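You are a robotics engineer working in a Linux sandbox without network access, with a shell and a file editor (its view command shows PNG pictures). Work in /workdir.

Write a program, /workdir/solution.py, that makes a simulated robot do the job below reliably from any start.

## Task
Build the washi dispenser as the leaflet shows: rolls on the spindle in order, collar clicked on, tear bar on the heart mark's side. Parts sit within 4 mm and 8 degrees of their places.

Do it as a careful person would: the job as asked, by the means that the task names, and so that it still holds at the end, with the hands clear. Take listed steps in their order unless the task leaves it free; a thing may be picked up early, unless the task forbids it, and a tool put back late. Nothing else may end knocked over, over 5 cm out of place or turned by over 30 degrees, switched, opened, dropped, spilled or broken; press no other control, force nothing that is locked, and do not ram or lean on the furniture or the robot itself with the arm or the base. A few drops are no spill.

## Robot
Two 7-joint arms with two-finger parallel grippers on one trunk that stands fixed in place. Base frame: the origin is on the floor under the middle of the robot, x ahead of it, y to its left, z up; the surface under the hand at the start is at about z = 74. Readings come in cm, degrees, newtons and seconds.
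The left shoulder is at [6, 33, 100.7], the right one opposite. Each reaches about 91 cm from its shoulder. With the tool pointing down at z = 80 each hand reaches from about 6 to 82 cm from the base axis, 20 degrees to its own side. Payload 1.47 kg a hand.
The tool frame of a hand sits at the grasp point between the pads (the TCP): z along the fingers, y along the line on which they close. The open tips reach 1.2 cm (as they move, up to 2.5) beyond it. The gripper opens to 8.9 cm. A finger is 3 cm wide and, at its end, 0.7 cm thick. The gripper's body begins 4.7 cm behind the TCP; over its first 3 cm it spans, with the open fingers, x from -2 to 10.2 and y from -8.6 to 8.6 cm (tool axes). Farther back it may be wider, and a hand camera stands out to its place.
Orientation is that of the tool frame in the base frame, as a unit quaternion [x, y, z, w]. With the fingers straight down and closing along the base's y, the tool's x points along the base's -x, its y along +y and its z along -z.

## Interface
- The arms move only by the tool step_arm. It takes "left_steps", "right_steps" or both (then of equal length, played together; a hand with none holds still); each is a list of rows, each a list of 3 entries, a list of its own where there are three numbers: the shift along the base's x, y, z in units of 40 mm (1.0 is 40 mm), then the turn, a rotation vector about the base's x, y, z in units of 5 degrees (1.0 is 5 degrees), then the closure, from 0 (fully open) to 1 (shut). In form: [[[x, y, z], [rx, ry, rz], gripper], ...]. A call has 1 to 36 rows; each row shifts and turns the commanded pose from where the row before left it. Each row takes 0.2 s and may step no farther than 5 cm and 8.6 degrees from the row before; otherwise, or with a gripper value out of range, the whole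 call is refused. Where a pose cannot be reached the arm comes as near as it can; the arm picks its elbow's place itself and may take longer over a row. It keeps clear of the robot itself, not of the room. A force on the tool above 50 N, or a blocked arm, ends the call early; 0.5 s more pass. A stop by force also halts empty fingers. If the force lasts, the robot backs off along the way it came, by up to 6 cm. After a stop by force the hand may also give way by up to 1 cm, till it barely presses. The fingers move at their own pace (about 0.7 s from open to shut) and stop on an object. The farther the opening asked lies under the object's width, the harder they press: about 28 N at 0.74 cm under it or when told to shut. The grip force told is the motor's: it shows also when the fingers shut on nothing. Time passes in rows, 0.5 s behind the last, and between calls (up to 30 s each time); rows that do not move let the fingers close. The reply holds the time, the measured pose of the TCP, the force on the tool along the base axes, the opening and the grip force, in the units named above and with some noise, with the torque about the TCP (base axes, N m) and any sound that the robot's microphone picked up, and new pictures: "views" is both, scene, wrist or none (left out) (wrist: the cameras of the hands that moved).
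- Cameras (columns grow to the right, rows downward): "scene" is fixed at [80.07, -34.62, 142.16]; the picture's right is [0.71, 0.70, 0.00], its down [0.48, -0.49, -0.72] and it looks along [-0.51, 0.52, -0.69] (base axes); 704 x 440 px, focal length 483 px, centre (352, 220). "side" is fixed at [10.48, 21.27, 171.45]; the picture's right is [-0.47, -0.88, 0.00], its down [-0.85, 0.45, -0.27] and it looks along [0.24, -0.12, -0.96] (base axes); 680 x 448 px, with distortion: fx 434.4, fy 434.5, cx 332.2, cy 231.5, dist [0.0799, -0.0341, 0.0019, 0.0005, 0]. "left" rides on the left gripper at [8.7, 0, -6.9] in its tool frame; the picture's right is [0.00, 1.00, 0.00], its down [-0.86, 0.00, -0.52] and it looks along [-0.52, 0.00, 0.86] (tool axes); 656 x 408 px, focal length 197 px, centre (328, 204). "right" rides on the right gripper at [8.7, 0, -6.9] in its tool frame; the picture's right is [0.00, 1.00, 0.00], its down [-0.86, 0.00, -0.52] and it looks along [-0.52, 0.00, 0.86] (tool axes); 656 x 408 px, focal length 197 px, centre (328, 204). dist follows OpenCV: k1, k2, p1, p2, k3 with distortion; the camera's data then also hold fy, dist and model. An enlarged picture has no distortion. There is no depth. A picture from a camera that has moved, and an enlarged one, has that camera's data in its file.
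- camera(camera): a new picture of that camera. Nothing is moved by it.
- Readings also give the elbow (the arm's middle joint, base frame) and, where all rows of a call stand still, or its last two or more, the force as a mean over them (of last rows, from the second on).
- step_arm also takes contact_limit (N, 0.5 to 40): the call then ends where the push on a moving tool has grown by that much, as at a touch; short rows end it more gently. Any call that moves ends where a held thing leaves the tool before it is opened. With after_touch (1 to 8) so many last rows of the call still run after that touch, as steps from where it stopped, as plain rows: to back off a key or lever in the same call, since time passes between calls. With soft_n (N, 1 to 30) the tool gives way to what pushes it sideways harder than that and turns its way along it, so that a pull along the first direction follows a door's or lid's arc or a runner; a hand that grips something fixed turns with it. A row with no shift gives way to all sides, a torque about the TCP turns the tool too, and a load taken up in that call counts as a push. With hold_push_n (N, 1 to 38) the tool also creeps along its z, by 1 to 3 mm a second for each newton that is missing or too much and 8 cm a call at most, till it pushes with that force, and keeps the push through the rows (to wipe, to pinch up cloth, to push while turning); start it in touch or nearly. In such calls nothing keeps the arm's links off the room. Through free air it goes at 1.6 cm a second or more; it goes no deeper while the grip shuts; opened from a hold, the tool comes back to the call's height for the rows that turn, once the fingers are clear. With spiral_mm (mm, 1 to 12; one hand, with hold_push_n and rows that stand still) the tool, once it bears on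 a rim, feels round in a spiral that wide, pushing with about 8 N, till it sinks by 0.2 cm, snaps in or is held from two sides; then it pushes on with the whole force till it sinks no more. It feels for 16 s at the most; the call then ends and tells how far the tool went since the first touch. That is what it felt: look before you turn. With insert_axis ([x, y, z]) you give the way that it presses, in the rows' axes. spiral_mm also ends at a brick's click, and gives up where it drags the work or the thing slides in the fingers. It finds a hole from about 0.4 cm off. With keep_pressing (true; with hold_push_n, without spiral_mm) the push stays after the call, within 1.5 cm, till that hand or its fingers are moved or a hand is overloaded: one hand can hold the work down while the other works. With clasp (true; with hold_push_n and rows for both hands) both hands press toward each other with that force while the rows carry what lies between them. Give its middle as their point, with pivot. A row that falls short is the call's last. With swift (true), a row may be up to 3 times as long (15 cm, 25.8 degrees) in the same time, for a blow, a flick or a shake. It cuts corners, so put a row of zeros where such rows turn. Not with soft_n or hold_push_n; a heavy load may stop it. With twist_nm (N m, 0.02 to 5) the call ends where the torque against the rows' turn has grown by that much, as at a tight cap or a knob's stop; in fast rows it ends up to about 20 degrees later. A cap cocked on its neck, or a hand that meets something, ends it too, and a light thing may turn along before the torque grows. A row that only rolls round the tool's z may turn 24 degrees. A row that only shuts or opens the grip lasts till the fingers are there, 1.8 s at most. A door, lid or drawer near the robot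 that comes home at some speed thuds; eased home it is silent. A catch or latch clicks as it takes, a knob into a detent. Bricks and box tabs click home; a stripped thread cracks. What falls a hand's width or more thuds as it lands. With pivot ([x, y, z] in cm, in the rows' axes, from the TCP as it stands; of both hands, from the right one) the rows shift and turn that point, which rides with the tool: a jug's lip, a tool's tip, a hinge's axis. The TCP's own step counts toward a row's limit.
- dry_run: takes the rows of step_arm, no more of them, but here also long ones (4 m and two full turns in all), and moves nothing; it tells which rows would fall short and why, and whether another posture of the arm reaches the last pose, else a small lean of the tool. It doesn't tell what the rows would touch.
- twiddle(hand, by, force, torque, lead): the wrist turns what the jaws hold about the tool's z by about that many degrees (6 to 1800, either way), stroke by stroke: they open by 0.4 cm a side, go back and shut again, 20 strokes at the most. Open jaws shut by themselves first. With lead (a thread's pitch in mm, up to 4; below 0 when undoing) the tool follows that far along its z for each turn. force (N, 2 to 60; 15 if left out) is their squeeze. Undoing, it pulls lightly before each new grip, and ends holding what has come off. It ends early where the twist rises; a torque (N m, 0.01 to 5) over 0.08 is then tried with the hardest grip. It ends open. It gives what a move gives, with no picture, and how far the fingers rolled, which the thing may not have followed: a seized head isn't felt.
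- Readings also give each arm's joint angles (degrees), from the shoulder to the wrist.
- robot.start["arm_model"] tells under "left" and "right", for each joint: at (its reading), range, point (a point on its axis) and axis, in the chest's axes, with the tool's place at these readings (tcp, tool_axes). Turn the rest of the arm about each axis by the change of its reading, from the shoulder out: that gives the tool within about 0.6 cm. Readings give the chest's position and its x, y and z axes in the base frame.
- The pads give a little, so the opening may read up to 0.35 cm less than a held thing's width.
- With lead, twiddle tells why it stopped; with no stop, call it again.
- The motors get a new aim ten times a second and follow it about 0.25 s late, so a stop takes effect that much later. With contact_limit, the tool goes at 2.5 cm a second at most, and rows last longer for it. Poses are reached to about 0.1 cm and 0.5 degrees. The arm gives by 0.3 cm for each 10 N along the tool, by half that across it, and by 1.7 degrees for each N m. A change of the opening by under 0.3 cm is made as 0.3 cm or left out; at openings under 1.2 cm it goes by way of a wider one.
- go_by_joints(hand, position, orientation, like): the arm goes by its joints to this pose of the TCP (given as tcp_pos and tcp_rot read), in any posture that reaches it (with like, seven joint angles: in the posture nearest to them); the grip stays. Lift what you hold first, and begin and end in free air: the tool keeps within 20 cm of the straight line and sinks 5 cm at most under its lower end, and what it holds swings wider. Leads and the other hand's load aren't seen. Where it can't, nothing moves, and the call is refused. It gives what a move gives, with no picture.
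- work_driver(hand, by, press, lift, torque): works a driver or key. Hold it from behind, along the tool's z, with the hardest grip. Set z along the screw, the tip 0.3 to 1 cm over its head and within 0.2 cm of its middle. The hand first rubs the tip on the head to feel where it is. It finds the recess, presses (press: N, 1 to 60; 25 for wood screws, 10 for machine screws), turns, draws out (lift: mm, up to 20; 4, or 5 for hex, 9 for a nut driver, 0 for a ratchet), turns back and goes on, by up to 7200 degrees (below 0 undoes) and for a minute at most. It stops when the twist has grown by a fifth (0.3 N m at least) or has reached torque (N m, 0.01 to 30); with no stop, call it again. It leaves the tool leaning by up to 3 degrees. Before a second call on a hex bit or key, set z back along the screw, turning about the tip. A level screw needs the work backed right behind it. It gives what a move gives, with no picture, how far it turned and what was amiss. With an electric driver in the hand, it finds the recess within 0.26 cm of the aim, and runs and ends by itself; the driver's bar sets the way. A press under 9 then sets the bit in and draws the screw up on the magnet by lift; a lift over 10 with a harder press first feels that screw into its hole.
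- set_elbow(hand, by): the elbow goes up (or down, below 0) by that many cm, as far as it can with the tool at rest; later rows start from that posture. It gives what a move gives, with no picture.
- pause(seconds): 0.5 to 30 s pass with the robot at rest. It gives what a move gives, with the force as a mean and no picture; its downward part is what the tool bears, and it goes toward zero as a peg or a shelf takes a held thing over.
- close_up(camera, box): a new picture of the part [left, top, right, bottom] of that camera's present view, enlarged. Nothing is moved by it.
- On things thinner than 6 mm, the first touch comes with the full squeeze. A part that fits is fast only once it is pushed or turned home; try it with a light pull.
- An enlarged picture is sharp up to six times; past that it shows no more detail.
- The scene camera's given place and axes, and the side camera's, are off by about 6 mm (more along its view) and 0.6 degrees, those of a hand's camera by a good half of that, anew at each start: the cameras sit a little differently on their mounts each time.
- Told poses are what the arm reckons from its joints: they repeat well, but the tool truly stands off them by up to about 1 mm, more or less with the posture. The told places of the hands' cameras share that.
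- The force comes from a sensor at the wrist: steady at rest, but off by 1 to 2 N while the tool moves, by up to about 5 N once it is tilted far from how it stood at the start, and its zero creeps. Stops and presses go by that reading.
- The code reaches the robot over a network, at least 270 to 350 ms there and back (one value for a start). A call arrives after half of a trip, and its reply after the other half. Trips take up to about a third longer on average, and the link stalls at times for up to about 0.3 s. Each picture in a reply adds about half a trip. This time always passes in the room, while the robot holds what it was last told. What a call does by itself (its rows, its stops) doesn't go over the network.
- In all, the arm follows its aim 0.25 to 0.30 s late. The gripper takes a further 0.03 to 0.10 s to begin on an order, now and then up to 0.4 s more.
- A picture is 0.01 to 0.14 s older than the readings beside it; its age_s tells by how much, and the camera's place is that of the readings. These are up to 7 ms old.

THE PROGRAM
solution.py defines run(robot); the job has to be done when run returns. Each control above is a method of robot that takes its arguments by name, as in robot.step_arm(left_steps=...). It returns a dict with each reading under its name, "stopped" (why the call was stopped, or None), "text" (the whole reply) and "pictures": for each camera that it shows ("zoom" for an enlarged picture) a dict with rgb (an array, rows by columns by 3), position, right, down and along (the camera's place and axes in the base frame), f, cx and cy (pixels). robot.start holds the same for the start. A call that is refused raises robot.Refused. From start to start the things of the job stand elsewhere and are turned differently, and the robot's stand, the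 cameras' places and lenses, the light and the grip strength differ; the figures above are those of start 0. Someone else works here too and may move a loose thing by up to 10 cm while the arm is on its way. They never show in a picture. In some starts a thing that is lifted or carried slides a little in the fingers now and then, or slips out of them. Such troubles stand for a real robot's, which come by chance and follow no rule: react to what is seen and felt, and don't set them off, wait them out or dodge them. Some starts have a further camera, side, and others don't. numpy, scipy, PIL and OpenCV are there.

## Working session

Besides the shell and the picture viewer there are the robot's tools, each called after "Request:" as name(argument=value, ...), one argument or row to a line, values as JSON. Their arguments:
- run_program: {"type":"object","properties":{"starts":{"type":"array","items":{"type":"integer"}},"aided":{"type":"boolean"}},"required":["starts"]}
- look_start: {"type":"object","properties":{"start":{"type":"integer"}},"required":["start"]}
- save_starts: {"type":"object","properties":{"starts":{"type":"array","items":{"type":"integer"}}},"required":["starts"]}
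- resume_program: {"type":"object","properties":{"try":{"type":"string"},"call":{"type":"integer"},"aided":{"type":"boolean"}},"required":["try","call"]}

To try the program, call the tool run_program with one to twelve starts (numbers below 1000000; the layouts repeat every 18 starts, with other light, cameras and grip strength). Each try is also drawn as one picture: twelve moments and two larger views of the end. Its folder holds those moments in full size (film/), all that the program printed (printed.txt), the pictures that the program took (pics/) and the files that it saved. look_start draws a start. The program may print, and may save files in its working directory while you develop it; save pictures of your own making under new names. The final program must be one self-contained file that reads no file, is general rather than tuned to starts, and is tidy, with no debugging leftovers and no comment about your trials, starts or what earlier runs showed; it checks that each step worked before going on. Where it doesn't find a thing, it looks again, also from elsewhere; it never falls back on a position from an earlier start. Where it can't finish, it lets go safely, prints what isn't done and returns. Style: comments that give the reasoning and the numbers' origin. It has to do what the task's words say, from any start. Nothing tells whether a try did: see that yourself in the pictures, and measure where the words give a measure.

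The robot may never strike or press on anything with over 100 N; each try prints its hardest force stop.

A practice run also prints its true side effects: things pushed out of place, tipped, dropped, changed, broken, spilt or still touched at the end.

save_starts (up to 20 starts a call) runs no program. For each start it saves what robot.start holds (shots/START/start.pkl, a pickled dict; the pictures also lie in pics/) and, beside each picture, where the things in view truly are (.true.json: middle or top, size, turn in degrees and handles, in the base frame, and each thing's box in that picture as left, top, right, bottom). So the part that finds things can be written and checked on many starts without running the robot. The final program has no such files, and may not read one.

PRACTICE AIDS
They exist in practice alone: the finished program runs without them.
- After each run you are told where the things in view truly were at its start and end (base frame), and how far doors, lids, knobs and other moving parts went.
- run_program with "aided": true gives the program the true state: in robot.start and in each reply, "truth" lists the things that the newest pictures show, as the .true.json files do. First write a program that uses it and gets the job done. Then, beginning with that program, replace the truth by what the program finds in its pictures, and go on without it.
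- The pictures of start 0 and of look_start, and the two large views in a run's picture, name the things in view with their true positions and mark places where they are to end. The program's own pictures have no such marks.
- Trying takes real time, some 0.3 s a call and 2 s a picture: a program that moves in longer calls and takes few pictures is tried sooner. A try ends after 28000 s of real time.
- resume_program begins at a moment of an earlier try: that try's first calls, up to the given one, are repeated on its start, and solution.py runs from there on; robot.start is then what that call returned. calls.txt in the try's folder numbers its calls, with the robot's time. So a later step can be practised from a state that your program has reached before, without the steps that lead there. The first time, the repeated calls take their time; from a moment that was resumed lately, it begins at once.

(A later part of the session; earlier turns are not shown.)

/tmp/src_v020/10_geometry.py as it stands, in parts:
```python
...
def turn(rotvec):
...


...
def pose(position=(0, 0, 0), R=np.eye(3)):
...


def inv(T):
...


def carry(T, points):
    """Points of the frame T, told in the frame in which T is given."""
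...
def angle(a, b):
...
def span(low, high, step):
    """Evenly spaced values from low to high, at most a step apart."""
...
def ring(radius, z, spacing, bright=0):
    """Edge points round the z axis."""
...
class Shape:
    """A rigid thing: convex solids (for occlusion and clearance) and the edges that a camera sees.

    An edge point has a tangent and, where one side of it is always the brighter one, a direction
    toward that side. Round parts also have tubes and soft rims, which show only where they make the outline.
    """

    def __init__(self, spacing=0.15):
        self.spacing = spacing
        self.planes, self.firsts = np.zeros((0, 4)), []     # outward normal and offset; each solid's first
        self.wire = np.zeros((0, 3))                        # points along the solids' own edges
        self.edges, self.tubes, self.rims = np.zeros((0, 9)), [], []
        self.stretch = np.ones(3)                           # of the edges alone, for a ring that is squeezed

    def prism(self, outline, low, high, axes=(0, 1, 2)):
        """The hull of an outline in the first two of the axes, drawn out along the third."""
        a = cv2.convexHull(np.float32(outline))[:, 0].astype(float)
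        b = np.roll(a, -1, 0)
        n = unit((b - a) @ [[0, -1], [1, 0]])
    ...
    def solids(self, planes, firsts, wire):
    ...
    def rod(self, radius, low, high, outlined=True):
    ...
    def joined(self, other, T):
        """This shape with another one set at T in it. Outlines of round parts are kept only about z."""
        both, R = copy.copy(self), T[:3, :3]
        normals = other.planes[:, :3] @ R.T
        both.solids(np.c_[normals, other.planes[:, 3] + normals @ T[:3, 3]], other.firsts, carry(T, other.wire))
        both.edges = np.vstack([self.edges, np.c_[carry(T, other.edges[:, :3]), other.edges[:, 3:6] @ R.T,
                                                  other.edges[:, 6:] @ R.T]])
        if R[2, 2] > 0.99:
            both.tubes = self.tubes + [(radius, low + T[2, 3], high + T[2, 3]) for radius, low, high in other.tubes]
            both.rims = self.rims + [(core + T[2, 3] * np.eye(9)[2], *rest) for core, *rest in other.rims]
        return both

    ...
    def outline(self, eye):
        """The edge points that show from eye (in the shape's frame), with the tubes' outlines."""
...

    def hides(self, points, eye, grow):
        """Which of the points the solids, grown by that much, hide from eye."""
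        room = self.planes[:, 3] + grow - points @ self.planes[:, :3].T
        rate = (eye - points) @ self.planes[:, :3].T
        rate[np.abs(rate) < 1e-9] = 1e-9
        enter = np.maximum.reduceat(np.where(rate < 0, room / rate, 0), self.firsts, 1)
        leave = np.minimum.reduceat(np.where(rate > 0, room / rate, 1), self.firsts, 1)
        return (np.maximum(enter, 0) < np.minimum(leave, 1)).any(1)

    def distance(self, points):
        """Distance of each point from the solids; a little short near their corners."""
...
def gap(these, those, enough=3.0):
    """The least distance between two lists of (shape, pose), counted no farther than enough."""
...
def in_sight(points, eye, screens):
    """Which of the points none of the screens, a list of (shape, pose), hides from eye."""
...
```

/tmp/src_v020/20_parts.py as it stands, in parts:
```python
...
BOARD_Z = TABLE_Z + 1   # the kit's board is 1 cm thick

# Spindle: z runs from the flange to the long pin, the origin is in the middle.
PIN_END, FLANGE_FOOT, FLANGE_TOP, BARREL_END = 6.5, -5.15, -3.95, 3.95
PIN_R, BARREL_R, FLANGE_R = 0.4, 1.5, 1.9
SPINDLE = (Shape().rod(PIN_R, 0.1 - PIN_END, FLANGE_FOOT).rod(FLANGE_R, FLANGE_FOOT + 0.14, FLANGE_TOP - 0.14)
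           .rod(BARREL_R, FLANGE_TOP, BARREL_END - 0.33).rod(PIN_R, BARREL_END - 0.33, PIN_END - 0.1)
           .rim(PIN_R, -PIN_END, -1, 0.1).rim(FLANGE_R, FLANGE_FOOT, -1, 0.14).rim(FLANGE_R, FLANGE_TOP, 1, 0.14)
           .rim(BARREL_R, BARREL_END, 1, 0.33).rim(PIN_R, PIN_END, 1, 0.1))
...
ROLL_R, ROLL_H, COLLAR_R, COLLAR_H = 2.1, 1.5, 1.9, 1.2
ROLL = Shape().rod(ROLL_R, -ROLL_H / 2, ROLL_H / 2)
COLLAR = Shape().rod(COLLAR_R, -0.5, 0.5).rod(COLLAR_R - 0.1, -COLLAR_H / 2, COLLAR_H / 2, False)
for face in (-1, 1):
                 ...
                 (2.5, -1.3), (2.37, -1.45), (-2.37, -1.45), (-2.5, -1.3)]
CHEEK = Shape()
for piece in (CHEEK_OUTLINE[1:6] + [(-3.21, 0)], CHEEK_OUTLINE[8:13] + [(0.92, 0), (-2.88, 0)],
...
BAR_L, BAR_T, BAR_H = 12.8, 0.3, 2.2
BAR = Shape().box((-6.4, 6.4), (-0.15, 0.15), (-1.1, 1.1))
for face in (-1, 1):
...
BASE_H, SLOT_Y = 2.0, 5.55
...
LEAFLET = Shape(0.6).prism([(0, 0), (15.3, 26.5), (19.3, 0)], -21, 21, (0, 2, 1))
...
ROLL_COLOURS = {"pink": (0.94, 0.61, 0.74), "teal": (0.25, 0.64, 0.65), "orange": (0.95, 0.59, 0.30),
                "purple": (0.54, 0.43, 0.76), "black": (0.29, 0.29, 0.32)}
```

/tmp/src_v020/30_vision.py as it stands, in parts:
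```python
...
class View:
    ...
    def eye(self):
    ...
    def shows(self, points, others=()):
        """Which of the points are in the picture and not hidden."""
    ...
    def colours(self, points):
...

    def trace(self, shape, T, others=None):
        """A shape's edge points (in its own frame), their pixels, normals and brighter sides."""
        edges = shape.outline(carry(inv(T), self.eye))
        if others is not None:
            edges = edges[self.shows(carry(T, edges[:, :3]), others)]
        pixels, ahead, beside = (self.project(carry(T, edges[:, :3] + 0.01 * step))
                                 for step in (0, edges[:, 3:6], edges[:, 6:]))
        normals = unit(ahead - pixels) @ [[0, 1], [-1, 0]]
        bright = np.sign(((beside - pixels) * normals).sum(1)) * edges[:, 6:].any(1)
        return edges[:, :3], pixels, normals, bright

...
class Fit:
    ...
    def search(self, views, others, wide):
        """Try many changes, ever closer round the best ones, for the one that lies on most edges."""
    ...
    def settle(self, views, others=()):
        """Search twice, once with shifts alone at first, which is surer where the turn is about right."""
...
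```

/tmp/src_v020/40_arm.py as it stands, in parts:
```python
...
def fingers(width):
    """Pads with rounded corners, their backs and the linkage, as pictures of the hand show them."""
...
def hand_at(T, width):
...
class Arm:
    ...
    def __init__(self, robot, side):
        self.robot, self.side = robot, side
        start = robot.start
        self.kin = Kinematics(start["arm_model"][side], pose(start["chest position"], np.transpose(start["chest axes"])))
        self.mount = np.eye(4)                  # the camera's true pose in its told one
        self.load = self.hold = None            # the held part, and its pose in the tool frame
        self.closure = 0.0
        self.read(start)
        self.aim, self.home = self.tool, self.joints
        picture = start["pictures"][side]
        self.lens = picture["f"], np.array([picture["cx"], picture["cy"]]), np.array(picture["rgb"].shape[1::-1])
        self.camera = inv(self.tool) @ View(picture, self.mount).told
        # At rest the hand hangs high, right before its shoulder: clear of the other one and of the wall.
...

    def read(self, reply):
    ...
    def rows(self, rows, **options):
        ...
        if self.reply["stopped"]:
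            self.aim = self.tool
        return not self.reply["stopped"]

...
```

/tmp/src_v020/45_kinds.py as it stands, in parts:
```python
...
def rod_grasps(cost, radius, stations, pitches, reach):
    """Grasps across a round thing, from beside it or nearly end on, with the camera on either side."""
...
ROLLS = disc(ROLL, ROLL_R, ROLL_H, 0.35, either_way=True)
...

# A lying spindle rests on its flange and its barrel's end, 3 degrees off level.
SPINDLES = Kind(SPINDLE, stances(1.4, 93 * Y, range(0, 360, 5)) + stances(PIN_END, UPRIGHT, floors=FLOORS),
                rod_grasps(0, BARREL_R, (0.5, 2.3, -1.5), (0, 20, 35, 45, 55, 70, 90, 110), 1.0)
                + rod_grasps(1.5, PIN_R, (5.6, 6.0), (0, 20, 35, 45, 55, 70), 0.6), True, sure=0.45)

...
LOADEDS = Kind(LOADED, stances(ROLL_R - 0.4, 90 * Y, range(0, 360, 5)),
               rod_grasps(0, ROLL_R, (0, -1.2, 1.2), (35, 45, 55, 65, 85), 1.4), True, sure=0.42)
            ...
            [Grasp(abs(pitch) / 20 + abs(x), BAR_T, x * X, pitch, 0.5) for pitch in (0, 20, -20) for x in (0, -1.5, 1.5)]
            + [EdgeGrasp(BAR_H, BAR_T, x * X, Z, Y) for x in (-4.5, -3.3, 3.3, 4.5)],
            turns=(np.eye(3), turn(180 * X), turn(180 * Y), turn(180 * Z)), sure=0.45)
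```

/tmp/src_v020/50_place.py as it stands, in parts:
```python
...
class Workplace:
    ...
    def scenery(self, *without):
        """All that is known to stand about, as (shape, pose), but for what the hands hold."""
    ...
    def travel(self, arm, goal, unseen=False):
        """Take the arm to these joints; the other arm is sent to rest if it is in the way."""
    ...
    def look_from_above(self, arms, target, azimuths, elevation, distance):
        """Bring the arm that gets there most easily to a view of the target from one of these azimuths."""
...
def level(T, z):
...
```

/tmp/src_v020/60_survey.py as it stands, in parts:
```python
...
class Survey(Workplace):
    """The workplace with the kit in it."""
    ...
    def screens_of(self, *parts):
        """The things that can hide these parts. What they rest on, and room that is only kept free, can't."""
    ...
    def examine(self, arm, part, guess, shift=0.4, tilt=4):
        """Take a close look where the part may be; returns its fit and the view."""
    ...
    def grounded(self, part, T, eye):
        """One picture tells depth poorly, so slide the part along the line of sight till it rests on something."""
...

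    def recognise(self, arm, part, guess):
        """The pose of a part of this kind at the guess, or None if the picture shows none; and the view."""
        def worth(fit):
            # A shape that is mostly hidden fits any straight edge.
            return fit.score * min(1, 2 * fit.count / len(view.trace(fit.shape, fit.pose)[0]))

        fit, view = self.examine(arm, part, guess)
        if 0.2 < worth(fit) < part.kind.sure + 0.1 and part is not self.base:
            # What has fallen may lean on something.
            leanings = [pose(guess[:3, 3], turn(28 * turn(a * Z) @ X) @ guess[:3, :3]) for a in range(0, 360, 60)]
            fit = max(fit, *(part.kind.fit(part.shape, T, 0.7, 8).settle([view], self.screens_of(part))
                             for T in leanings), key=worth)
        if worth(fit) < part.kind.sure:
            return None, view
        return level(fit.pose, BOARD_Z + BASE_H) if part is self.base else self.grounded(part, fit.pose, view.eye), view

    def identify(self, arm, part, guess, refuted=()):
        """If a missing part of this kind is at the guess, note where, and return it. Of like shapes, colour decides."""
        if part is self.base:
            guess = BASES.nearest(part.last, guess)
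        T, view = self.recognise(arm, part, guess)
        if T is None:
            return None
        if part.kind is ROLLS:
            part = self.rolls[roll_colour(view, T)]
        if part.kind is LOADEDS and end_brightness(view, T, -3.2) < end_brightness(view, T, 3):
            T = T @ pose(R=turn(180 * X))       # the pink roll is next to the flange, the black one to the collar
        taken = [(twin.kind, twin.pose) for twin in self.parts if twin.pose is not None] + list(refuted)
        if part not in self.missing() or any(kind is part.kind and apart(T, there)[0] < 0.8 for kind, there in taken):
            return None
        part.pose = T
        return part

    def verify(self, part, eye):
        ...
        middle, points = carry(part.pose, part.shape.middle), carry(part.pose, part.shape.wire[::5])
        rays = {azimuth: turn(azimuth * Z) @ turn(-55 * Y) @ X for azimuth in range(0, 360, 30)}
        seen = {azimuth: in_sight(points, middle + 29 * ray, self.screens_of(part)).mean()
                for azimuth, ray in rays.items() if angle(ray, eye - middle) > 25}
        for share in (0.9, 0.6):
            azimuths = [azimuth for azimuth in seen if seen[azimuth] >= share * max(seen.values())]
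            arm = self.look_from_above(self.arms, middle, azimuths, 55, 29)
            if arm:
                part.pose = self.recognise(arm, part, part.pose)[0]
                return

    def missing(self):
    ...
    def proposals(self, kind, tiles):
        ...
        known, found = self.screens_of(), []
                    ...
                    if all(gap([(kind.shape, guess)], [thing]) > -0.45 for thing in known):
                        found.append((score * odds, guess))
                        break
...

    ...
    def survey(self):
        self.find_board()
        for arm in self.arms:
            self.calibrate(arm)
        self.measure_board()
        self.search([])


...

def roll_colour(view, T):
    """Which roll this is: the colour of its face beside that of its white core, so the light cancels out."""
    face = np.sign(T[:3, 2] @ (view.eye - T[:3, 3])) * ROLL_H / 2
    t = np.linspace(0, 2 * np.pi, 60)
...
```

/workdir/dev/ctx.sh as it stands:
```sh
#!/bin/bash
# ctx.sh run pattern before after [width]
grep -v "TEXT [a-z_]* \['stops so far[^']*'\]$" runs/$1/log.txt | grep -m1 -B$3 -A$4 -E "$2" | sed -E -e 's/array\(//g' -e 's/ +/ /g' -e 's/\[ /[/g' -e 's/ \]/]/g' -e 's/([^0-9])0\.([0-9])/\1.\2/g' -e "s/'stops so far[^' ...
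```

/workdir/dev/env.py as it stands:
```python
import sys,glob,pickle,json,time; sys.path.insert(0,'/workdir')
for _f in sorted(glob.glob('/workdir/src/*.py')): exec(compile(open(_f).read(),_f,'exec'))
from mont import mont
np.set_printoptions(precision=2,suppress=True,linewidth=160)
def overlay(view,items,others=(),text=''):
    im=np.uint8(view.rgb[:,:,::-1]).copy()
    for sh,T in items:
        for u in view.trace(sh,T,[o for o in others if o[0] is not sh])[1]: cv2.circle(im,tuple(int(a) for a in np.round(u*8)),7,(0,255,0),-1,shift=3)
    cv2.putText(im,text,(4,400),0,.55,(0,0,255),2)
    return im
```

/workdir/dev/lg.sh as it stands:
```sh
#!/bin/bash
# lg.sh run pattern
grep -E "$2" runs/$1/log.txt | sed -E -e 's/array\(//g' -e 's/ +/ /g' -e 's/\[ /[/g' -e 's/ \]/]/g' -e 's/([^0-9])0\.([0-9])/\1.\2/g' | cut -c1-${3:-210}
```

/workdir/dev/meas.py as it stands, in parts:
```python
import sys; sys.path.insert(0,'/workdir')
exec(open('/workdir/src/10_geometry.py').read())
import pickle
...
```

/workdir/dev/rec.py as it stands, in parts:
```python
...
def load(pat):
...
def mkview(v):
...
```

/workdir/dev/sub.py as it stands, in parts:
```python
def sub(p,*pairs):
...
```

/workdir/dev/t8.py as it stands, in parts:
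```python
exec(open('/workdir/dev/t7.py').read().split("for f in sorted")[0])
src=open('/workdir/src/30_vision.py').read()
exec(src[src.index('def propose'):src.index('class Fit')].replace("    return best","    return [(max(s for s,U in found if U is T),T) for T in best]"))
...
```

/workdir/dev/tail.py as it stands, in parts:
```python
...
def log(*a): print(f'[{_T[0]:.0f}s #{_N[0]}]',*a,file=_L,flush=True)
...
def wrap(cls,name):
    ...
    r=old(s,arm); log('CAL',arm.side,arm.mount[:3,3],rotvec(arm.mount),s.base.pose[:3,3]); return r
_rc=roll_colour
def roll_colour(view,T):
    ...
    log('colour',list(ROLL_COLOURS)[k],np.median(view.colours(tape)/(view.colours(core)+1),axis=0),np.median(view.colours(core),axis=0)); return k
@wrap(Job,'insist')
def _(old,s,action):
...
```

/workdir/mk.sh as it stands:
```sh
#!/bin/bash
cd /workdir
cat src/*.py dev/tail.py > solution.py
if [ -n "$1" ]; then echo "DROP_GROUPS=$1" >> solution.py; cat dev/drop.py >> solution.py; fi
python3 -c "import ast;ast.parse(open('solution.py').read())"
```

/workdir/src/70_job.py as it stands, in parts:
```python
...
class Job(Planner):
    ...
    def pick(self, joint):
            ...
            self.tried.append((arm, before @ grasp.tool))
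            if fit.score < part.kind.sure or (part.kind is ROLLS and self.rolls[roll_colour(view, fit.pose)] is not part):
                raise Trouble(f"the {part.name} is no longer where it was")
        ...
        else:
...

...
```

View /workdir/v/a.png

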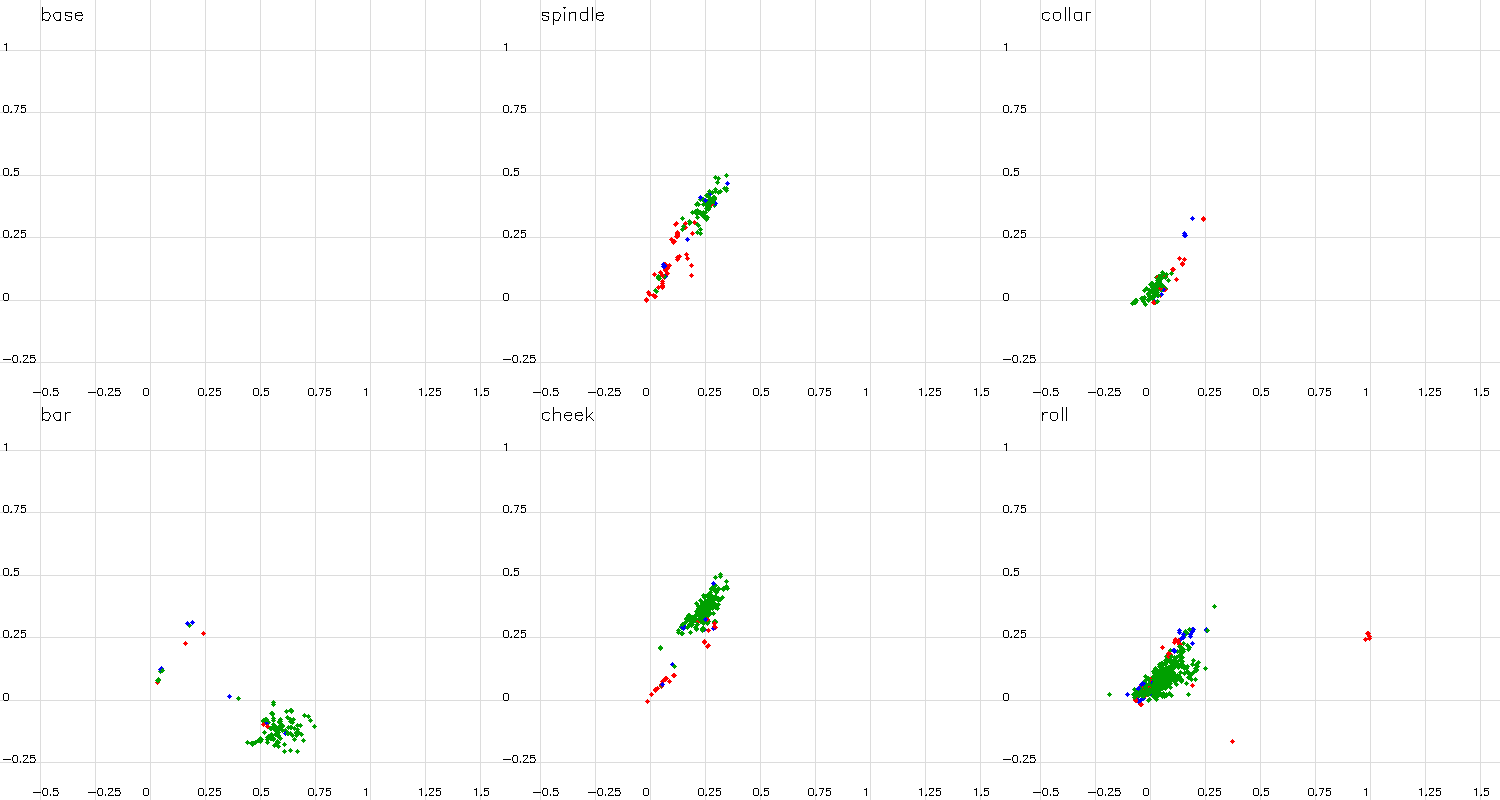

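```bash
cd /workdir && cat > dev/t32.py <<'EOF'
import pickle,numpy as np
np.set_printoptions(precision=2,suppress=True,linewidth=160)
O=pickle.load(open('/tmp/skin.pkl','rb'))
TT={'spindle':(.26,.39,.22),'cheek':(.26,.39,.22),'bar':(.6,-.11,.33),'collar':(.02,.04,.2)}
for k,(a,b,r) in TT.items():
    L=[(run,n,s,T[:3,3],(np.linalg.norm(c[:,:2]-(a,b),axis=1)<r).mean(),np.median(c,0)) for run,n,kk,s,T,c in O if kk==k and s>.43]
    print(k,len(L),np.histogram([x[4] for x in L],np.linspace(0,1,11))[0])
    for x in L:
        if .1<x[4]<.8: print('  ',x[0],x[1],round(x[2],2),x[3],round(x[4],2),x[5])
EOF
python3 dev/t32.py; dev/ctx.sh 021_start332 'black roll is no longer' 6 14 200;  dev/lg.sh 021_start335 'TROUBLE|swing' | tail -9
```

```text
spindle 112 [21  0  0  0  0  0  0  0  4 87]
cheek 255 [  9   3   0   0   2   0   0   0   6 235]
   018_start314 410 0.53 [35.75  1.06 75.33] 0.47 [0.1  0.14 4.33]
   018_start314 414 0.56 [35.19  1.1  76.47] 0.11 [0.05 0.06 5.  ]
   018_start314 475 0.57 [35.75  1.03 75.37] 0.47 [0.11 0.14 4.4 ]
   018_start314 479 0.91 [35.03  1.08 76.32] 0.11 [0.05 0.06 5.05]
   018_start314 556 0.46 [35.86  1.06 76.96] 0.11 [0.06 0.06 5.  ]
bar 164 [ 14   0   0   0   0   0   2   2   5 141]
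   018_start311 473 0.52 [32.92  1.72 85.46] 0.66 [0.36 0.01 4.4 ]
   018_start315 475 0.53 [40.93  6.53 87.91] 0.78 [ 0.62 -0.13  4.53]
   018_start315 480 0.44 [40.91  7.53 87.  ] 0.68 [ 0.51 -0.1   4.55]
   018_start315 645 0.6 [40.86  5.82 89.15] 0.79 [ 0.63 -0.13  4.64]
collar 150 [  3   0   5   0   0   0   1   2   0 139]
   014_start227 73 0.43 [19.02 41.36 76.44] 0.73 [0.15 0.14 3.4 ]
   014_start227 83 0.43 [19.01 41.37 76.46] 0.68 [0.16 0.16 3.28]
   014_start227 94 0.49 [54.51 28.1  76.77] 0.25 [0.16 0.26 4.9 ]
   014_start227 95 0.51 [54.55 24.29 76.42] 0.25 [0.16 0.26 5.03]
   014_start227 242 0.43 [19.   41.38 76.46] 0.74 [0.15 0.15 3.38]
   014_start227 249 0.47 [54.57 23.42 76.52] 0.23 [0.16 0.26 4.93]
   014_start227 250 0.47 [54.59 20.99 76.42] 0.25 [0.16 0.26 4.92]
   014_start227 251 0.49 [54.52 28.67 76.82] 0.25 [0.16 0.26 4.95]
[415s #206] swing right [32.05 -32.98 109.72] [0. -42. -0. 131. 0. 91. 0.] dq .2
[415s #206] STEP black roll
[415s #206] PLAN black roll left [32. 15. 0. 121. -0. 44. -73.] w 4.2 G [0. 0. 1.93] [0. 0. -1.] open 6.0 1.1s
[418s #207] swing left [48.44 6.78 83.69] [29. 16. 2. 120. -1. 44. -73.] dq 2.3
[418s #208] examine black roll .91 140 [48.44 6.73 75.8] [0. -0. 1.] d [.05 .31]
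[418s #208] colour purple [.4 .41 .44] [152.64 148.97 134.87]
[418s #208] TROUBLE the black roll is no longer where it was
[422s #210] open left 9.63 -> 8.83 .1 F [.3, .3, .8]
[424s #211] line left [48.45 6.75 88.71] err [-.01 0. .09] [-.09 -.07 -0.] F [.3, .8, .0] w 8.83 
[427s #212] line left [48.44 6.75 91.8] err [.02 -.02 .1] [-.09 -.07 .5] F [.1, .3, .8] w 8.83 
[430s #214] swing left [41.19 8.41 108.45] [27. -15. 3. 115. 10. 74. -63.] dq 3.3
[430s #215] examine first cheek .69 311 [35.95 26.48 76.79] [0. -0. 1.] d [.09 .15]
[430s #215] RECOG first cheek [35.94 26.51 76.75] [0. -0. 1.] [1. .01 -0.]
[430s #216] examine second cheek .71 312 [29.97 26.36 76.88] [0. 0. 1.] d [.13 .16]
[430s #216] RECOG second cheek [29.93 26.44 76.75] [0. 0. 1.] [1. .01 -0.]
[430s #217] examine tear bar .76 273 [45.5 26.34 76.18] [.01 -.01 1.] d [.52 1.22]
[430s #217] RECOG tear bar [45.46 26.14 76.5] [.01 -.01 1.] [-1. -.01 .01]
[430s #218] examine black roll .87 241 [48.33 6.8 75.89] [.01 0. 1.] d [.18 .49]
[430s #218] RECOG black roll [48.36 6.82 75.76] [.01 0. 1.] [-.97 .26 .01]
[430s #218] colour black [.37 .38 .4] [204.53 200.04 184.1]
[430s #219] examine collar .81 229 [48.87 -4.78 75.65] [0. 0. 1.] d [.13 .27]
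[795s #386] swing left [36.64 28.33 110.15] [61. -42. -33. 123. -22. 94. -147.] dq 1.6
[799s #387] swing left [31.95 33.01 109.7] [0. -42. -0. 131. -0. 91. 0.] dq .3
[799s #387] TROUBLE there is no clear way for the right arm
[806s #390] swing left [36.56 28.33 110.17] [61. -42. -33. 123. -22. 94. -147.] dq 1.7
[810s #391] swing left [31.96 32.95 109.64] [0. -42. 0. 131. -0. 91. 0.] dq .3
[810s #391] TROUBLE there is no clear way for the right arm
[816s #394] swing left [36.62 28.28 110.17] [62. -42. -34. 123. -22. 94. -146.] dq 1.0
[820s #395] swing left [32.01 33.04 109.67] [1. -42. -1. 131. -0. 91. 0.] dq 1.0
[820s #395] TROUBLE there is no clear way for the right arm
```

```bash
cd /workdir && cat > dev/t33.py <<'EOF'
import glob,re,numpy as np,cv2
np.set_printoptions(precision=2,suppress=True,linewidth=160)
C={"pink": (0.94, 0.61, 0.74), "teal": (0.25, 0.64, 0.65), "orange": (0.95, 0.59, 0.30),"purple": (0.54, 0.43, 0.76), "black": (0.29, 0.29, 0.32)}
L=[]
for f in glob.glob('runs/0*/log.txt'):
    for l in open(f):
        m=re.search(r'#(\d+)\] colour (\w+) \[([^\]]*)\]',l)
        if m: L.append((f.split('/')[1],m[1],m[2],np.array(m[3].split(),float)))
print(len(L))
def F(c): c=np.log(np.array(c)+.01); return np.array([c[0]-c[1],c[1]-c[2],.25*c[1]])
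for k in C:
    A=np.array([F(c) for _,_,n,c in L if n==k]); print(k,len(A),F(C[k]),np.median(A,0),np.percentile(A,1,0),np.percentile(A,99,0))
for r,i,n,c in L:
    d=np.array([np.linalg.norm(F(c)-F(v)) for v in C.values()]); o=np.sort(d)
    if list(C)[d.argmin()]!=n or o[0]>.45*o[1]: print(r,i,n,c,list(C)[d.argmin()],o[:2])
EOF
python3 dev/t33.py
```

```text
601
pink 108 [ 0.43 -0.19 -0.12] [ 0.48 -0.21 -0.13] [ 0.03 -0.23 -0.14] [ 0.51 -0.01 -0.01]
teal 106 [-0.92 -0.02 -0.11] [-0.9  -0.02 -0.11] [-1.02 -0.05 -0.12] [-0.64  0.   -0.09]
orange 112 [ 0.47  0.66 -0.13] [ 0.48  0.69 -0.13] [ 0.41  0.43 -0.14] [ 0.53  0.91 -0.11]
purple 133 [ 0.22 -0.56 -0.21] [ 0.25 -0.63 -0.24] [-0.04 -0.69 -0.26] [ 0.31 -0.07 -0.19]
black 142 [ 0.  -0.1 -0.3] [-0.03 -0.07 -0.3 ] [-0.08 -0.11 -0.37] [ 0.   -0.03 -0.23]
014_start224 16 pink [0.98 0.98 0.98] black [0.31 0.48]
018_start310 331 pink [0.99 0.99 0.99] black [0.32 0.48]
021_start332 208 purple [0.4  0.41 0.44] black [0.09 0.48]
021_start332 222 purple [0.41 0.43 0.46] black [0.11 0.5 ]
021_start332 236 purple [0.4  0.42 0.45] black [0.11 0.5 ]
021_start332 250 purple [0.41 0.42 0.46] black [0.09 0.47]
021_start332 264 purple [0.41 0.42 0.45] black [0.1  0.48]
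```

```bash
cd /workdir && cat > dev/t34.py <<'EOF'
exec(open('/workdir/dev/env.py').read())
for reach in (.6,.9,1.1):
  for st in (5.2,5.4,5.6,6.0):
    row=[]
    for g,p in zip(rod_grasps(0,PIN_R,(st,),(0,20,35,45,55,70),reach)[::2],(0,20,35,45,55,70)):
        z=np.arange(3.95,6.4,.02); q=carry(inv(g.tool),np.c_[0*z,0*z,z]); q[:,1]=.6
        ov=(fingers(.8).distance(q)<0).sum()*.02
        row.append(f'p{p}: ov {ov:.2f} gap {gap(hand_at(g.tool,1.2),[(SPINDLE,np.eye(4))]):.2f}')
    print(reach,st,' | '.join(row))
EOF
python3 dev/t34.py
```

```text
0.6 5.2 p0: ov 2.00 gap 0.20 | p20: ov 1.88 gap 0.20 | p35: ov 1.28 gap 0.20 | p45: ov 1.56 gap 0.12 | p55: ov 1.64 gap -0.15 | p70: ov 2.18 gap -0.44
0.6 5.4 p0: ov 1.80 gap 0.20 | p20: ov 1.68 gap 0.20 | p35: ov 1.08 gap 0.20 | p45: ov 1.36 gap 0.20 | p55: ov 1.54 gap 0.05 | p70: ov 2.18 gap -0.24
0.6 5.6 p0: ov 1.60 gap 0.20 | p20: ov 1.48 gap 0.20 | p35: ov 0.88 gap 0.20 | p45: ov 1.16 gap 0.20 | p55: ov 1.34 gap 0.20 | p70: ov 2.02 gap -0.04
0.6 6.0 p0: ov 1.20 gap 0.20 | p20: ov 1.08 gap 0.20 | p35: ov 0.48 gap 0.20 | p45: ov 0.76 gap 0.20 | p55: ov 0.94 gap 0.20 | p70: ov 1.62 gap 0.20
0.9 5.2 p0: ov 2.00 gap 0.20 | p20: ov 1.88 gap 0.20 | p35: ov 1.92 gap 0.06 | p45: ov 2.16 gap -0.18 | p55: ov 2.28 gap -0.36 | p70: ov 2.22 gap -0.55
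0.9 5.4 p0: ov 1.80 gap 0.20 | p20: ov 1.68 gap 0.20 | p35: ov 1.72 gap 0.20 | p45: ov 1.96 gap 0.02 | p55: ov 2.18 gap -0.16 | p70: ov 2.42 gap -0.35
0.9 5.6 p0: ov 1.60 gap 0.20 | p20: ov 1.48 gap 0.20 | p35: ov 1.52 gap 0.20 | p45: ov 1.76 gap 0.20 | p55: ov 1.98 gap 0.04 | p70: ov 2.46 gap -0.15
0.9 6.0 p0: ov 1.20 gap 0.20 | p20: ov 1.08 gap 0.20 | p35: ov 1.12 gap 0.20 | p45: ov 1.36 gap 0.20 | p55: ov 1.58 gap 0.20 | p70: ov 2.38 gap 0.20
1.1 5.2 p0: ov 2.00 gap 0.20 | p20: ov 1.88 gap 0.20 | p35: ov 2.34 gap -0.23 | p45: ov 2.46 gap -0.38 | p55: ov 2.36 gap -0.50 | p70: ov 2.22 gap -0.62
1.1 5.4 p0: ov 1.80 gap 0.20 | p20: ov 1.68 gap 0.20 | p35: ov 2.14 gap -0.03 | p45: ov 2.36 gap -0.18 | p55: ov 2.46 gap -0.30 | p70: ov 2.42 gap -0.42
1.1 5.6 p0: ov 1.60 gap 0.20 | p20: ov 1.48 gap 0.20 | p35: ov 1.94 gap 0.17 | p45: ov 2.16 gap 0.02 | p55: ov 2.40 gap -0.10 | p70: ov 2.46 gap -0.22
1.1 6.0 p0: ov 1.20 gap 0.20 | p20: ov 1.08 gap 0.20 | p35: ov 1.54 gap 0.20 | p45: ov 1.76 gap 0.20 | p55: ov 2.00 gap 0.20 | p70: ov 2.46 gap 0.18
```

```bash
cd /workdir && cat dev/sub.py && cat > /tmp/e5.py <<'EOF'
exec(open('/workdir/dev/sub.py').read())
sub('src/10_geometry.py',
'''    toward that side. Round parts also have tubes and soft rims, which show only where they make the outline.
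    """

    def __init__(self, spacing=0.15):
        self.spacing = spacing
''','''    toward that side. Round parts also have tubes and soft rims, which show only where they make the outline.
    A thing of one colour has a tint.
    """

    def __init__(self, spacing=0.15, tint=None):
        self.spacing, self.tint = spacing, tint
''',
'''        both, R = copy.copy(self), T[:3, :3]
''','''        both, R = copy.copy(self), T[:3, :3]
        both.tint = None
''',
'''    def hides(self, points, eye, grow):''','''    def inside(self):
        """A grid of points within the solids."""
        points = np.array(list(itertools.product(*(span(low + 0.13, high - 0.13, 0.5)
                                                   for low, high in zip(self.wire.min(0), self.wire.max(0))))))
        return points[self.distance(points) < -0.1]

    def hides(self, points, eye, grow):''')
sub('src/20_parts.py',
'''# Spindle: z runs''','''# Tints: the logarithms of red over green and of green over blue, and how far light and colour cast move them.
WOOD, RED, WHITE = (0.26, 0.39, 0.22), (0.6, -0.11, 0.33), (0.02, 0.04, 0.2)

# Spindle: z runs''',
'''SPINDLE = (Shape().rod(PIN_R, 0.1 - PIN_END, FLANGE_FOOT).rod(''','''SPINDLE = (Shape(tint=WOOD).rod(PIN_R, 0.1 - PIN_END, FLANGE_FOOT).rod(''',
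'COLLAR = Shape().rod','COLLAR = Shape(tint=WHITE).rod',
'CHEEK = Shape()','CHEEK = Shape(tint=WOOD)',
'BAR = Shape().box','BAR = Shape(tint=RED).box')
sub('src/30_vision.py',
'''    def trace(self, shape, T, others=None):''','''    def tinted(self, shape, T, others):
        """What share of a shape, as far as it shows, has the tint that it should have."""
        if shape.tint is None:
            return 1.0
        points = carry(T, shape.inside())
        points = points[self.shows(points, others)]
        if not len(points):
            return 0.0
        tints = -np.diff(np.log(self.colours(points) + 3))
        return (np.linalg.norm(tints - shape.tint[:2], axis=1) < shape.tint[2]).mean()

    def trace(self, shape, T, others=None):''')
sub('src/45_kinds.py',
'''# A lying spindle rests on its flange and its barrel's end, 3 degrees off level.
''','''# A lying spindle rests on its flange and its barrel's end, 3 degrees off level. Where its barrel is hemmed in,
# it is taken by the long pin, with at least 1.5 cm of that between the pads so that it can't swing out.
''',
'''                + rod_grasps(1.5, PIN_R, (5.6, 6.0), (0, 20, 35, 45, 55, 70), 0.6), True, sure=0.45)''',
'''                + rod_grasps(1.5, PIN_R, (5.6,), (0, 20, 35, 45), 0.9) + rod_grasps(1.5, PIN_R, (6.0,), (55, 70), 0.9),
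                True, sure=0.45)''',
'for x in (-4.5, -3.3, 3.3, 4.5)]','for x in (-5.5, -4.5, -3.3, -2.2, 2.2, 3.3, 4.5, 5.5)]')
sub('src/60_survey.py',
'''    def recognise(self, arm, part, guess):
        """The pose of a part of this kind at the guess, or None if the picture shows none; and the view."""
        def worth(fit):
            # A shape that is mostly hidden fits any straight edge.
            return fit.score * min(1, 2 * fit.count / len(view.trace(fit.shape, fit.pose)[0]))

        fit, view = self.examine(arm, part, guess)
        if 0.2 < worth(fit) < part.kind.sure + 0.1 and part is not self.base:
            # What has fallen may lean on something.
            leanings = [pose(guess[:3, 3], turn(28 * turn(a * Z) @ X) @ guess[:3, :3]) for a in range(0, 360, 60)]
            fit = max(fit, *(part.kind.fit(part.shape, T, 0.7, 8).settle([view], self.screens_of(part))
                             for T in leanings), key=worth)
        if worth(fit) < part.kind.sure:
            return None, view
        return level(fit.pose, BOARD_Z + BASE_H) if part is self.base else self.grounded(part, fit.pose, view.eye), view
''','''    def recognise(self, arm, part, guess):
        """The pose of a part of this kind at the guess, or None if the picture shows none; and the view."""
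        def worth(fit):
            # A shape that is mostly hidden fits any straight edge.
            shown = fit.count / len(view.trace(fit.shape, fit.pose)[0])
            return fit.score * min(1, 2 * shown) * min(1, view.tinted(fit.shape, fit.pose, screens) / 0.7)

        (fit, view), screens = self.examine(arm, part, guess), self.screens_of(part)
        if 0.15 < worth(fit) < part.kind.sure + 0.1 and part is not self.base:
            # What has fallen may lean on something.
            leanings = [pose(guess[:3, 3], turn(28 * turn(a * Z) @ X) @ guess[:3, :3]) for a in range(0, 360, 60)]
            fit = max(fit, *(part.kind.fit(part.shape, T, 0.7, 8).settle([view], screens) for T in leanings), key=worth)
        if worth(fit) < part.kind.sure:
            return None, view
        T = level(fit.pose, BOARD_Z + BASE_H) if part is self.base else self.grounded(part, fit.pose, view.eye)
        # Nothing floats, and what shows on the leaflet is a drawing.
        found, leaflet = [(part.shape, T)], [(LEAFLET, self.leaflet.pose)]
        return T if gap(found, self.scenery(part, self.leaflet)) < 1.2 and gap(found, leaflet) > -0.8 else None, view

    def roll_at(self, view, T):
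        """Which roll this is, if any: the colour of its face beside that of its white core, so the light cancels out."""
        face = np.sign(T[:3, 2] @ (view.eye - T[:3, 3])) * ROLL_H / 2
        core, tape = (carry(T, ring(radius, face, 9)[:, :3]) for radius in (1.625, 1.9))
        seen = view.shows(core) & view.shows(tape)
        if not seen.any():
            return None
        colour = np.median(view.colours(tape[seen]) / (view.colours(core[seen]) + 1), axis=0)
        off = np.log(np.array([*ROLL_COLOURS.values(), (1, 1, 1)]) / (colour + 0.01))
        # A sheen changes the brightness far more than the hue.
        return [*self.rolls, None][np.linalg.norm(np.c_[np.diff(off), 0.3 * off[:, 1]], axis=1).argmin()]
''',
'''            part = self.rolls[roll_colour(view, T)]
        if part.kind is LOADEDS and''','''            part = self.roll_at(view, T)
        elif part.kind is LOADEDS and''',
'''        rays = {azimuth: turn(azimuth * Z) @ turn(-55 * Y) @ X for azimuth in range(0, 360, 30)}
        seen = {azimuth: in_sight(points, middle + 29 * ray, self.screens_of(part)).mean()
                for azimuth, ray in rays.items() if angle(ray, eye - middle) > 25}
        for share in (0.9, 0.6):
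            azimuths = [azimuth for azimuth in seen if seen[azimuth] >= share * max(seen.values())]
            arm = self.look_from_above(self.arms, middle, azimuths, 55, 29)
            if arm:
                part.pose = self.recognise(arm, part, part.pose)[0]
                return
''','''        guess, screens, eyes = part.pose, self.scenery(part, self.board, *self.surroundings), [eye]
        rays = {azimuth: turn(azimuth * Z) @ turn(-55 * Y) @ X for azimuth in range(0, 360, 30)}
        seen = {azimuth: in_sight(points, middle + 29 * ray, screens).mean() for azimuth, ray in rays.items()}
        for share in (0.9, 0.6):
            azimuths = [azimuth for azimuth, ray in rays.items() if seen[azimuth] >= share * max(seen.values())
                        and all(angle(ray, used - middle) > 25 for used in eyes)]
            arm = self.look_from_above(self.arms, middle, azimuths, 55, 29)
            if arm:
                part.pose, view = self.recognise(arm, part, guess)
                if part.pose is not None:
                    return
                eyes.append(view.eye)
''',
'''                        found.append((score * odds, guess))''','''                        found.append((score * odds * (0.4 + 0.6 * view.tinted(kind.shape, guess, known)), guess))''')
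s=open('src/60_survey.py').read()
s=s[:s.index('\n\ndef roll_colour')]
open('src/60_survey.py','w').write(s)
sub('src/70_job.py',
'(part.kind is ROLLS and self.rolls[roll_colour(view, fit.pose)] is not part)','(part.kind is ROLLS and self.roll_at(view, fit.pose) is not part)',
'''        for arm in self.arms:
            self.travel(arm, arm.home, unseen=True)
''','')
sub('src/40_arm.py','self.aim, self.home = self.tool, self.joints','self.aim = self.tool')
s=open('dev/tail.py').read()
a=s.index('_rc=roll_colour'); b=s.index("@wrap(Job,'insist')")
s=s[:a]+'''@wrap(Survey,'roll_at')
def _(old,s,view,T):
    r=old(s,view,T); log('colour',r and r.name); return r
'''+s[b:]
open('dev/tail.py','w').write(s)
EOF
python3 /tmp/e5.py && grep -n "home\|roll_colour" src/*.py dev/drop.py; ./mk.sh; tail -c 400 src/60_survey.py
```

```text
def sub(p,*pairs):
    p='/workdir/'+p; s=open(p).read()
    for a,b in zip(pairs[::2],pairs[1::2]):
        assert s.count(a)==1,(p,a,s.count(a)); s=s.replace(a,b)
    open(p,'w').write(s)
src/70_job.py:9:    up to slide above its place, and is pressed home with push newtons.
rd()
        self.search([])


def end_brightness(view, T, station):
    """How bright the roll at this station of the loaded spindle is, on the side that faces the camera."""
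    toward = unit(carry(inv(T), view.eye) * (1, 1, 0))
    points = [turn(a * Z) @ toward * ROLL_R + (station + z) * Z for a in range(-40, 41, 5) for z in (-0.3, 0, 0.3)]
    return np.median(view.colours(carry(T, points)))
```

```bash
cd /workdir && python3 - <<'EOF'
exec(open('/workdir/dev/sub.py').read())
sub('src/60_survey.py','carry(T, ring(radius, face, 9)[:, :3])','carry(T, radius * ring(1, 0, 0.1)[:, :3] + face * Z)')
EOF
cat dev/drop.py; cat > dev/t35.py <<'EOF'
exec(open('/workdir/dev/rec.py').read())
R=[r for r in load('021_start33*') if r['what']=='examine' and 'roll' in r['name'] and r['score']>.6]
class S: rolls=list(ROLL_COLOURS)
import collections
print(collections.Counter((r['name'],Survey.roll_at(S,mkview(r['view']),r['pose'])) for r in R))
t=time.time(); v=mkview(R[0]['view']); print([len(s.inside()) for s in (SPINDLE,BAR,CHEEK,COLLAR)],time.time()-t, v.tinted(COLLAR,R[0]['pose'],[]))
EOF
python3 dev/t35.py; ./mk.sh
```

```text
# ---- dev only: let parts fall on purpose, to practise the recovery
_DROP={}
@wrap(Job,'bring')
def _(old,s,arm,joint):
    p=joint.part; name='loaded' if p.kind is LOADEDS else p.name
    if not _DROP:
        rnd=np.random.default_rng(int(s.robot.start['pictures']['right']['rgb'][::7,::7].sum())); _DROP['rnd']=rnd
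        for group in DROP_GROUPS: _DROP[rnd.choice(group)]=rnd.uniform(.05,1)
        log('DROPS',{str(k):round(v,2) for k,v in _DROP.items() if k!='rnd'})
    if name in _DROP:
        share=_DROP.pop(name); q=s.plan_place(arm,joint,arm.hold,arm.width,arm.joints)[1]
        way=s.route(arm,q,s.scenery())
        if way:
            for w in way[:-1]: arm.swing_to(w)
            arm.swing_to(arm.joints+share*(q-arm.joints))
        log('DROP',name,p.pose[:3,3]); arm.open_to(arm.width+1.5)
    return old(s,arm,joint)
Counter({('black roll', 'black'): 16, ('pink roll', 'pink'): 9, ('teal roll', 'teal'): 8, ('orange roll', 'orange'): 6, ('purple roll', 'purple'): 6, ('pink roll', 'black'): 3, ('pink roll', 'orange'): 3, ('pink roll', 'purple'): 3, ('pink roll', 'teal'): 1})
[542, 270, 370, 139] 0.012551546096801758 1.0
```

Request:
run_program(
  starts=[320,341,332],
)

```text
start 320: the program ran to its end; ended at 790 s after 385 calls; force stops 0; side effects: none; picture: runs/022_start320/film.png
truly, at the start (base frame, cm): dispenser cheek middle [30.2, 31.4, 78.7], turned -90.0 degrees; dispenser cheek middle [36.2, 31.4, 78.7], turned -90.0 degrees; tear bar middle [45.7, 31.0, 76.5], turned -90.0 degrees; roll spindle middle [42.6, -11.8, 76.7], turned 47.0 degrees; washi roll middle [30.9, -0.7, 75.8], turned -97.0 degrees; washi roll middle [52.9, -6.1, 75.8], turned 172.0 degrees; washi roll middle [53.6, 0.3, 75.8], turned 85.0 degrees; washi roll middle [23.2, -3.4, 75.5], turned 81.0 degrees; washi roll middle [52.5, 21.6, 75.8], turned -151.0 degrees; spindle collar middle [42.6, -1.8, 75.6], turned 16.0 degrees; yellow t-shirt middle [61.3, 53.3, 77.7], its own corners (two of the hem, then the upper outer ends) [[62.8, 48.5, 74.5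], [56.8, 50.2, 74.6], [52.6, 53.1, 74.5], [62.6, 56.8, 74.6]], the middle of its top edge [56.8, 51.5, 79.1], 18% lying open; t-shirt basket middle [60.2, 53.0, 77.2], turned 0.0 degrees; dispenser base middle [34.2, 12.0, 76.0], turned -90.0 degrees; dispenser kit board middle [39.2, 12.0, 75.4], turned -90.0 degrees; folded teal t-shirt middle [58.2, -28.4, 77.0], turned -89.0 degrees; dispenser leaflet middle [71.6, 14.2, 87.3], turned -93.0 degrees
truly, at the end (base frame, cm): dispenser cheek middle [34.3, 17.5, 79.0], turned 0.0 degrees; dispenser cheek middle [34.3, 6.4, 79.0], turned 0.0 degrees; tear bar middle [31.2, 12.0, 80.3], turned -90.0 degrees; roll spindle middle [35.7, 11.9, 81.0], turned 0.0 degrees; washi roll middle [35.7, 15.1, 81.0], turned 0.0 degrees; washi roll middle [35.7, 13.3, 81.0], turned -180.0 degrees; washi roll middle [35.7, 11.8, 81.0], turned -180.0 degrees; washi roll middle [35.7, 10.3, 81.0], turned -180.0 degrees; washi roll middle [35.7, 8.8, 81.0], turned 180.0 degrees; spindle collar middle [35.7, 7.4, 81.0], turned 0.0 degrees; dispenser base middle [34.2, 12.0, 76.0], turned -90.0 degrees; dispenser kit board middle [39.2, 12.0, 75.4], turned -90.0 degrees; folded teal t-shirt middle [58.2, -28.4, 77.0], turned -89.0 degrees; folded teal t-shirt middle [58.8, -27.8, 75.0], turned -91.0 degrees
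The dispenser is built.

start 341: the program ran to its end; ended at 822 s after 419 calls; force stops 0; side effects: none; picture: runs/022_start341/film.png
truly, at the start (base frame, cm): dispenser cheek middle [40.2, 26.4, 78.7], turned -90.0 degrees; dispenser cheek middle [46.2, 26.4, 78.7], turned -90.0 degrees; tear bar middle [55.7, 26.0, 76.5], turned -90.0 degrees; roll spindle middle [59.3, 32.8, 76.7], turned -123.0 degrees; washi roll middle [35.8, -19.4, 75.8], turned -57.0 degrees; washi roll middle [45.9, -14.6, 75.8], turned -54.0 degrees; washi roll middle [38.4, -9.0, 75.8], turned -59.0 degrees; washi roll middle [54.7, 5.9, 75.8], turned 80.0 degrees; washi roll middle [53.5, -3.6, 75.8], turned 104.0 degrees; spindle collar middle [60.5, -8.2, 75.6], turned -131.0 degrees; dispenser base middle [44.2, 7.0, 76.0], turned -90.0 degrees; dispenser kit board middle [49.2, 7.0, 75.4], turned -90.0 degrees; yellow t-shirt middle [71.3, 48.3, 77.7], its own corners (two of the hem, then the upper outer ends) [[72.8, 43.5, 74.5], [66.8, 45.2, 74.6], [62.6, 48.1, 74.5], [72.6, 51.8, 74.6]], the middle of its top edge [66.8, 46.5, 79.1], 18% lying open; t-shirt basket middle [70.2, 48.0, 77.2], turned 0.0 degrees; folded teal t-shirt middle [68.2, -33.4, 77.0], turned -89.0 degrees; dispenser leaflet middle [80.4, 10.6, 87.3], turned -86.0 degrees
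truly, at the end (base frame, cm): dispenser cheek middle [44.3, 12.5, 79.0], turned 0.0 degrees; dispenser cheek middle [44.3, 1.5, 79.0], turned 0.0 degrees; tear bar middle [41.2, 7.0, 80.3], turned -90.0 degrees; roll spindle middle [45.6, 6.9, 81.0], turned -180.0 degrees; washi roll middle [45.6, 10.1, 81.0], turned 0.0 degrees; washi roll middle [45.6, 8.3, 81.0], turned 0.0 degrees; washi roll middle [45.7, 6.8, 81.0], turned 0.0 degrees; washi roll middle [45.6, 5.3, 81.0], turned -180.0 degrees; washi roll middle [45.6, 3.8, 81.0], turned -180.0 degrees; spindle collar middle [45.7, 2.4, 81.0], turned -180.0 degrees; dispenser base middle [44.2, 7.0, 76.0], turned -90.0 degrees
the fingers closed to 2.9 cm on the collar
The dispenser is built.

start 332: the program ran to its end; ended at 973 s after 518 calls; force stops 0; side effects: none; picture: runs/022_start332/film.png
truly, at the start (base frame, cm): dispenser cheek middle [30.2, 26.4, 78.7], turned -90.0 degrees; dispenser cheek middle [36.2, 26.4, 78.7], turned -90.0 degrees; tear bar middle [45.7, 26.0, 76.5], turned -90.0 degrees; roll spindle middle [58.8, 26.8, 75.6], turned 8.0 degrees; washi roll middle [37.0, -14.6, 75.8], turned 60.0 degrees; washi roll middle [52.4, -14.5, 75.8], turned 177.0 degrees; washi roll middle [27.0, -18.7, 75.8], turned 120.0 degrees; washi roll middle [30.7, -4.6, 75.8], turned 152.0 degrees; washi roll middle [48.4, 6.7, 75.8], turned 15.0 degrees; spindle collar middle [48.8, -4.9, 75.6], turned 110.0 degrees; yellow t-shirt middle [61.3, 48.3, 77.7], its own corners (two of the hem, then the upper outer ends) [[62.8, 43.5, 74.5], [56.8, 45.2, 74.6], [52.6, 48.1, 74.5], [62.6, 51.8, 74.6]], the middle of its top edge [56.8, 46.5, 79.1], 18% lying open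; t-shirt basket middle [60.2, 48.0, 77.2], turned 0.0 degrees; dispenser leaflet middle [73.4, 6.7, 87.3], turned -80.0 degrees; dispenser base middle [34.2, 7.0, 76.0], turned -90.0 degrees; dispenser kit board middle [39.2, 7.0, 75.4], turned -90.0 degrees; folded teal t-shirt middle [58.2, -33.4, 77.0], turned -89.0 degrees
truly, at the end (base frame, cm): dispenser cheek middle [34.3, 12.6, 79.0], turned 0.0 degrees; dispenser cheek middle [34.4, 1.5, 79.0], turned 0.0 degrees; tear bar middle [31.2, 7.0, 80.3], turned -90.0 degrees; roll spindle middle [35.7, 7.0, 81.0], turned 0.0 degrees; washi roll middle [35.6, 10.1, 81.0], turned -180.0 degrees; washi roll middle [35.6, 8.3, 81.0], turned -180.0 degrees; washi roll middle [35.6, 6.8, 81.0], turned -180.0 degrees; washi roll middle [35.7, 5.3, 81.0], turned -180.0 degrees; washi roll middle [35.7, 3.8, 81.0], turned 0.0 degrees; spindle collar middle [35.7, 2.5, 81.0], turned -180.0 degrees; folded teal t-shirt middle [58.2, -33.4, 77.0], turned -89.0 degrees; dispenser base middle [34.2, 7.0, 76.0], turned -90.0 degrees; dispenser kit board middle [39.2, 7.0, 75.4], turned -90.0 degrees; folded teal t-shirt middle [58.8, -32.8, 75.0], turned -91.0 degrees
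the left hand was stopped 1.7 cm short
the right hand was stopped 1.5 cm short
the left hand was stopped 1.6 cm short
the black roll is no longer where it was
the right hand was stopped 1.6 cm short
the second cheek doesn't go in
the second cheek doesn't go in
The dispenser is built.
```

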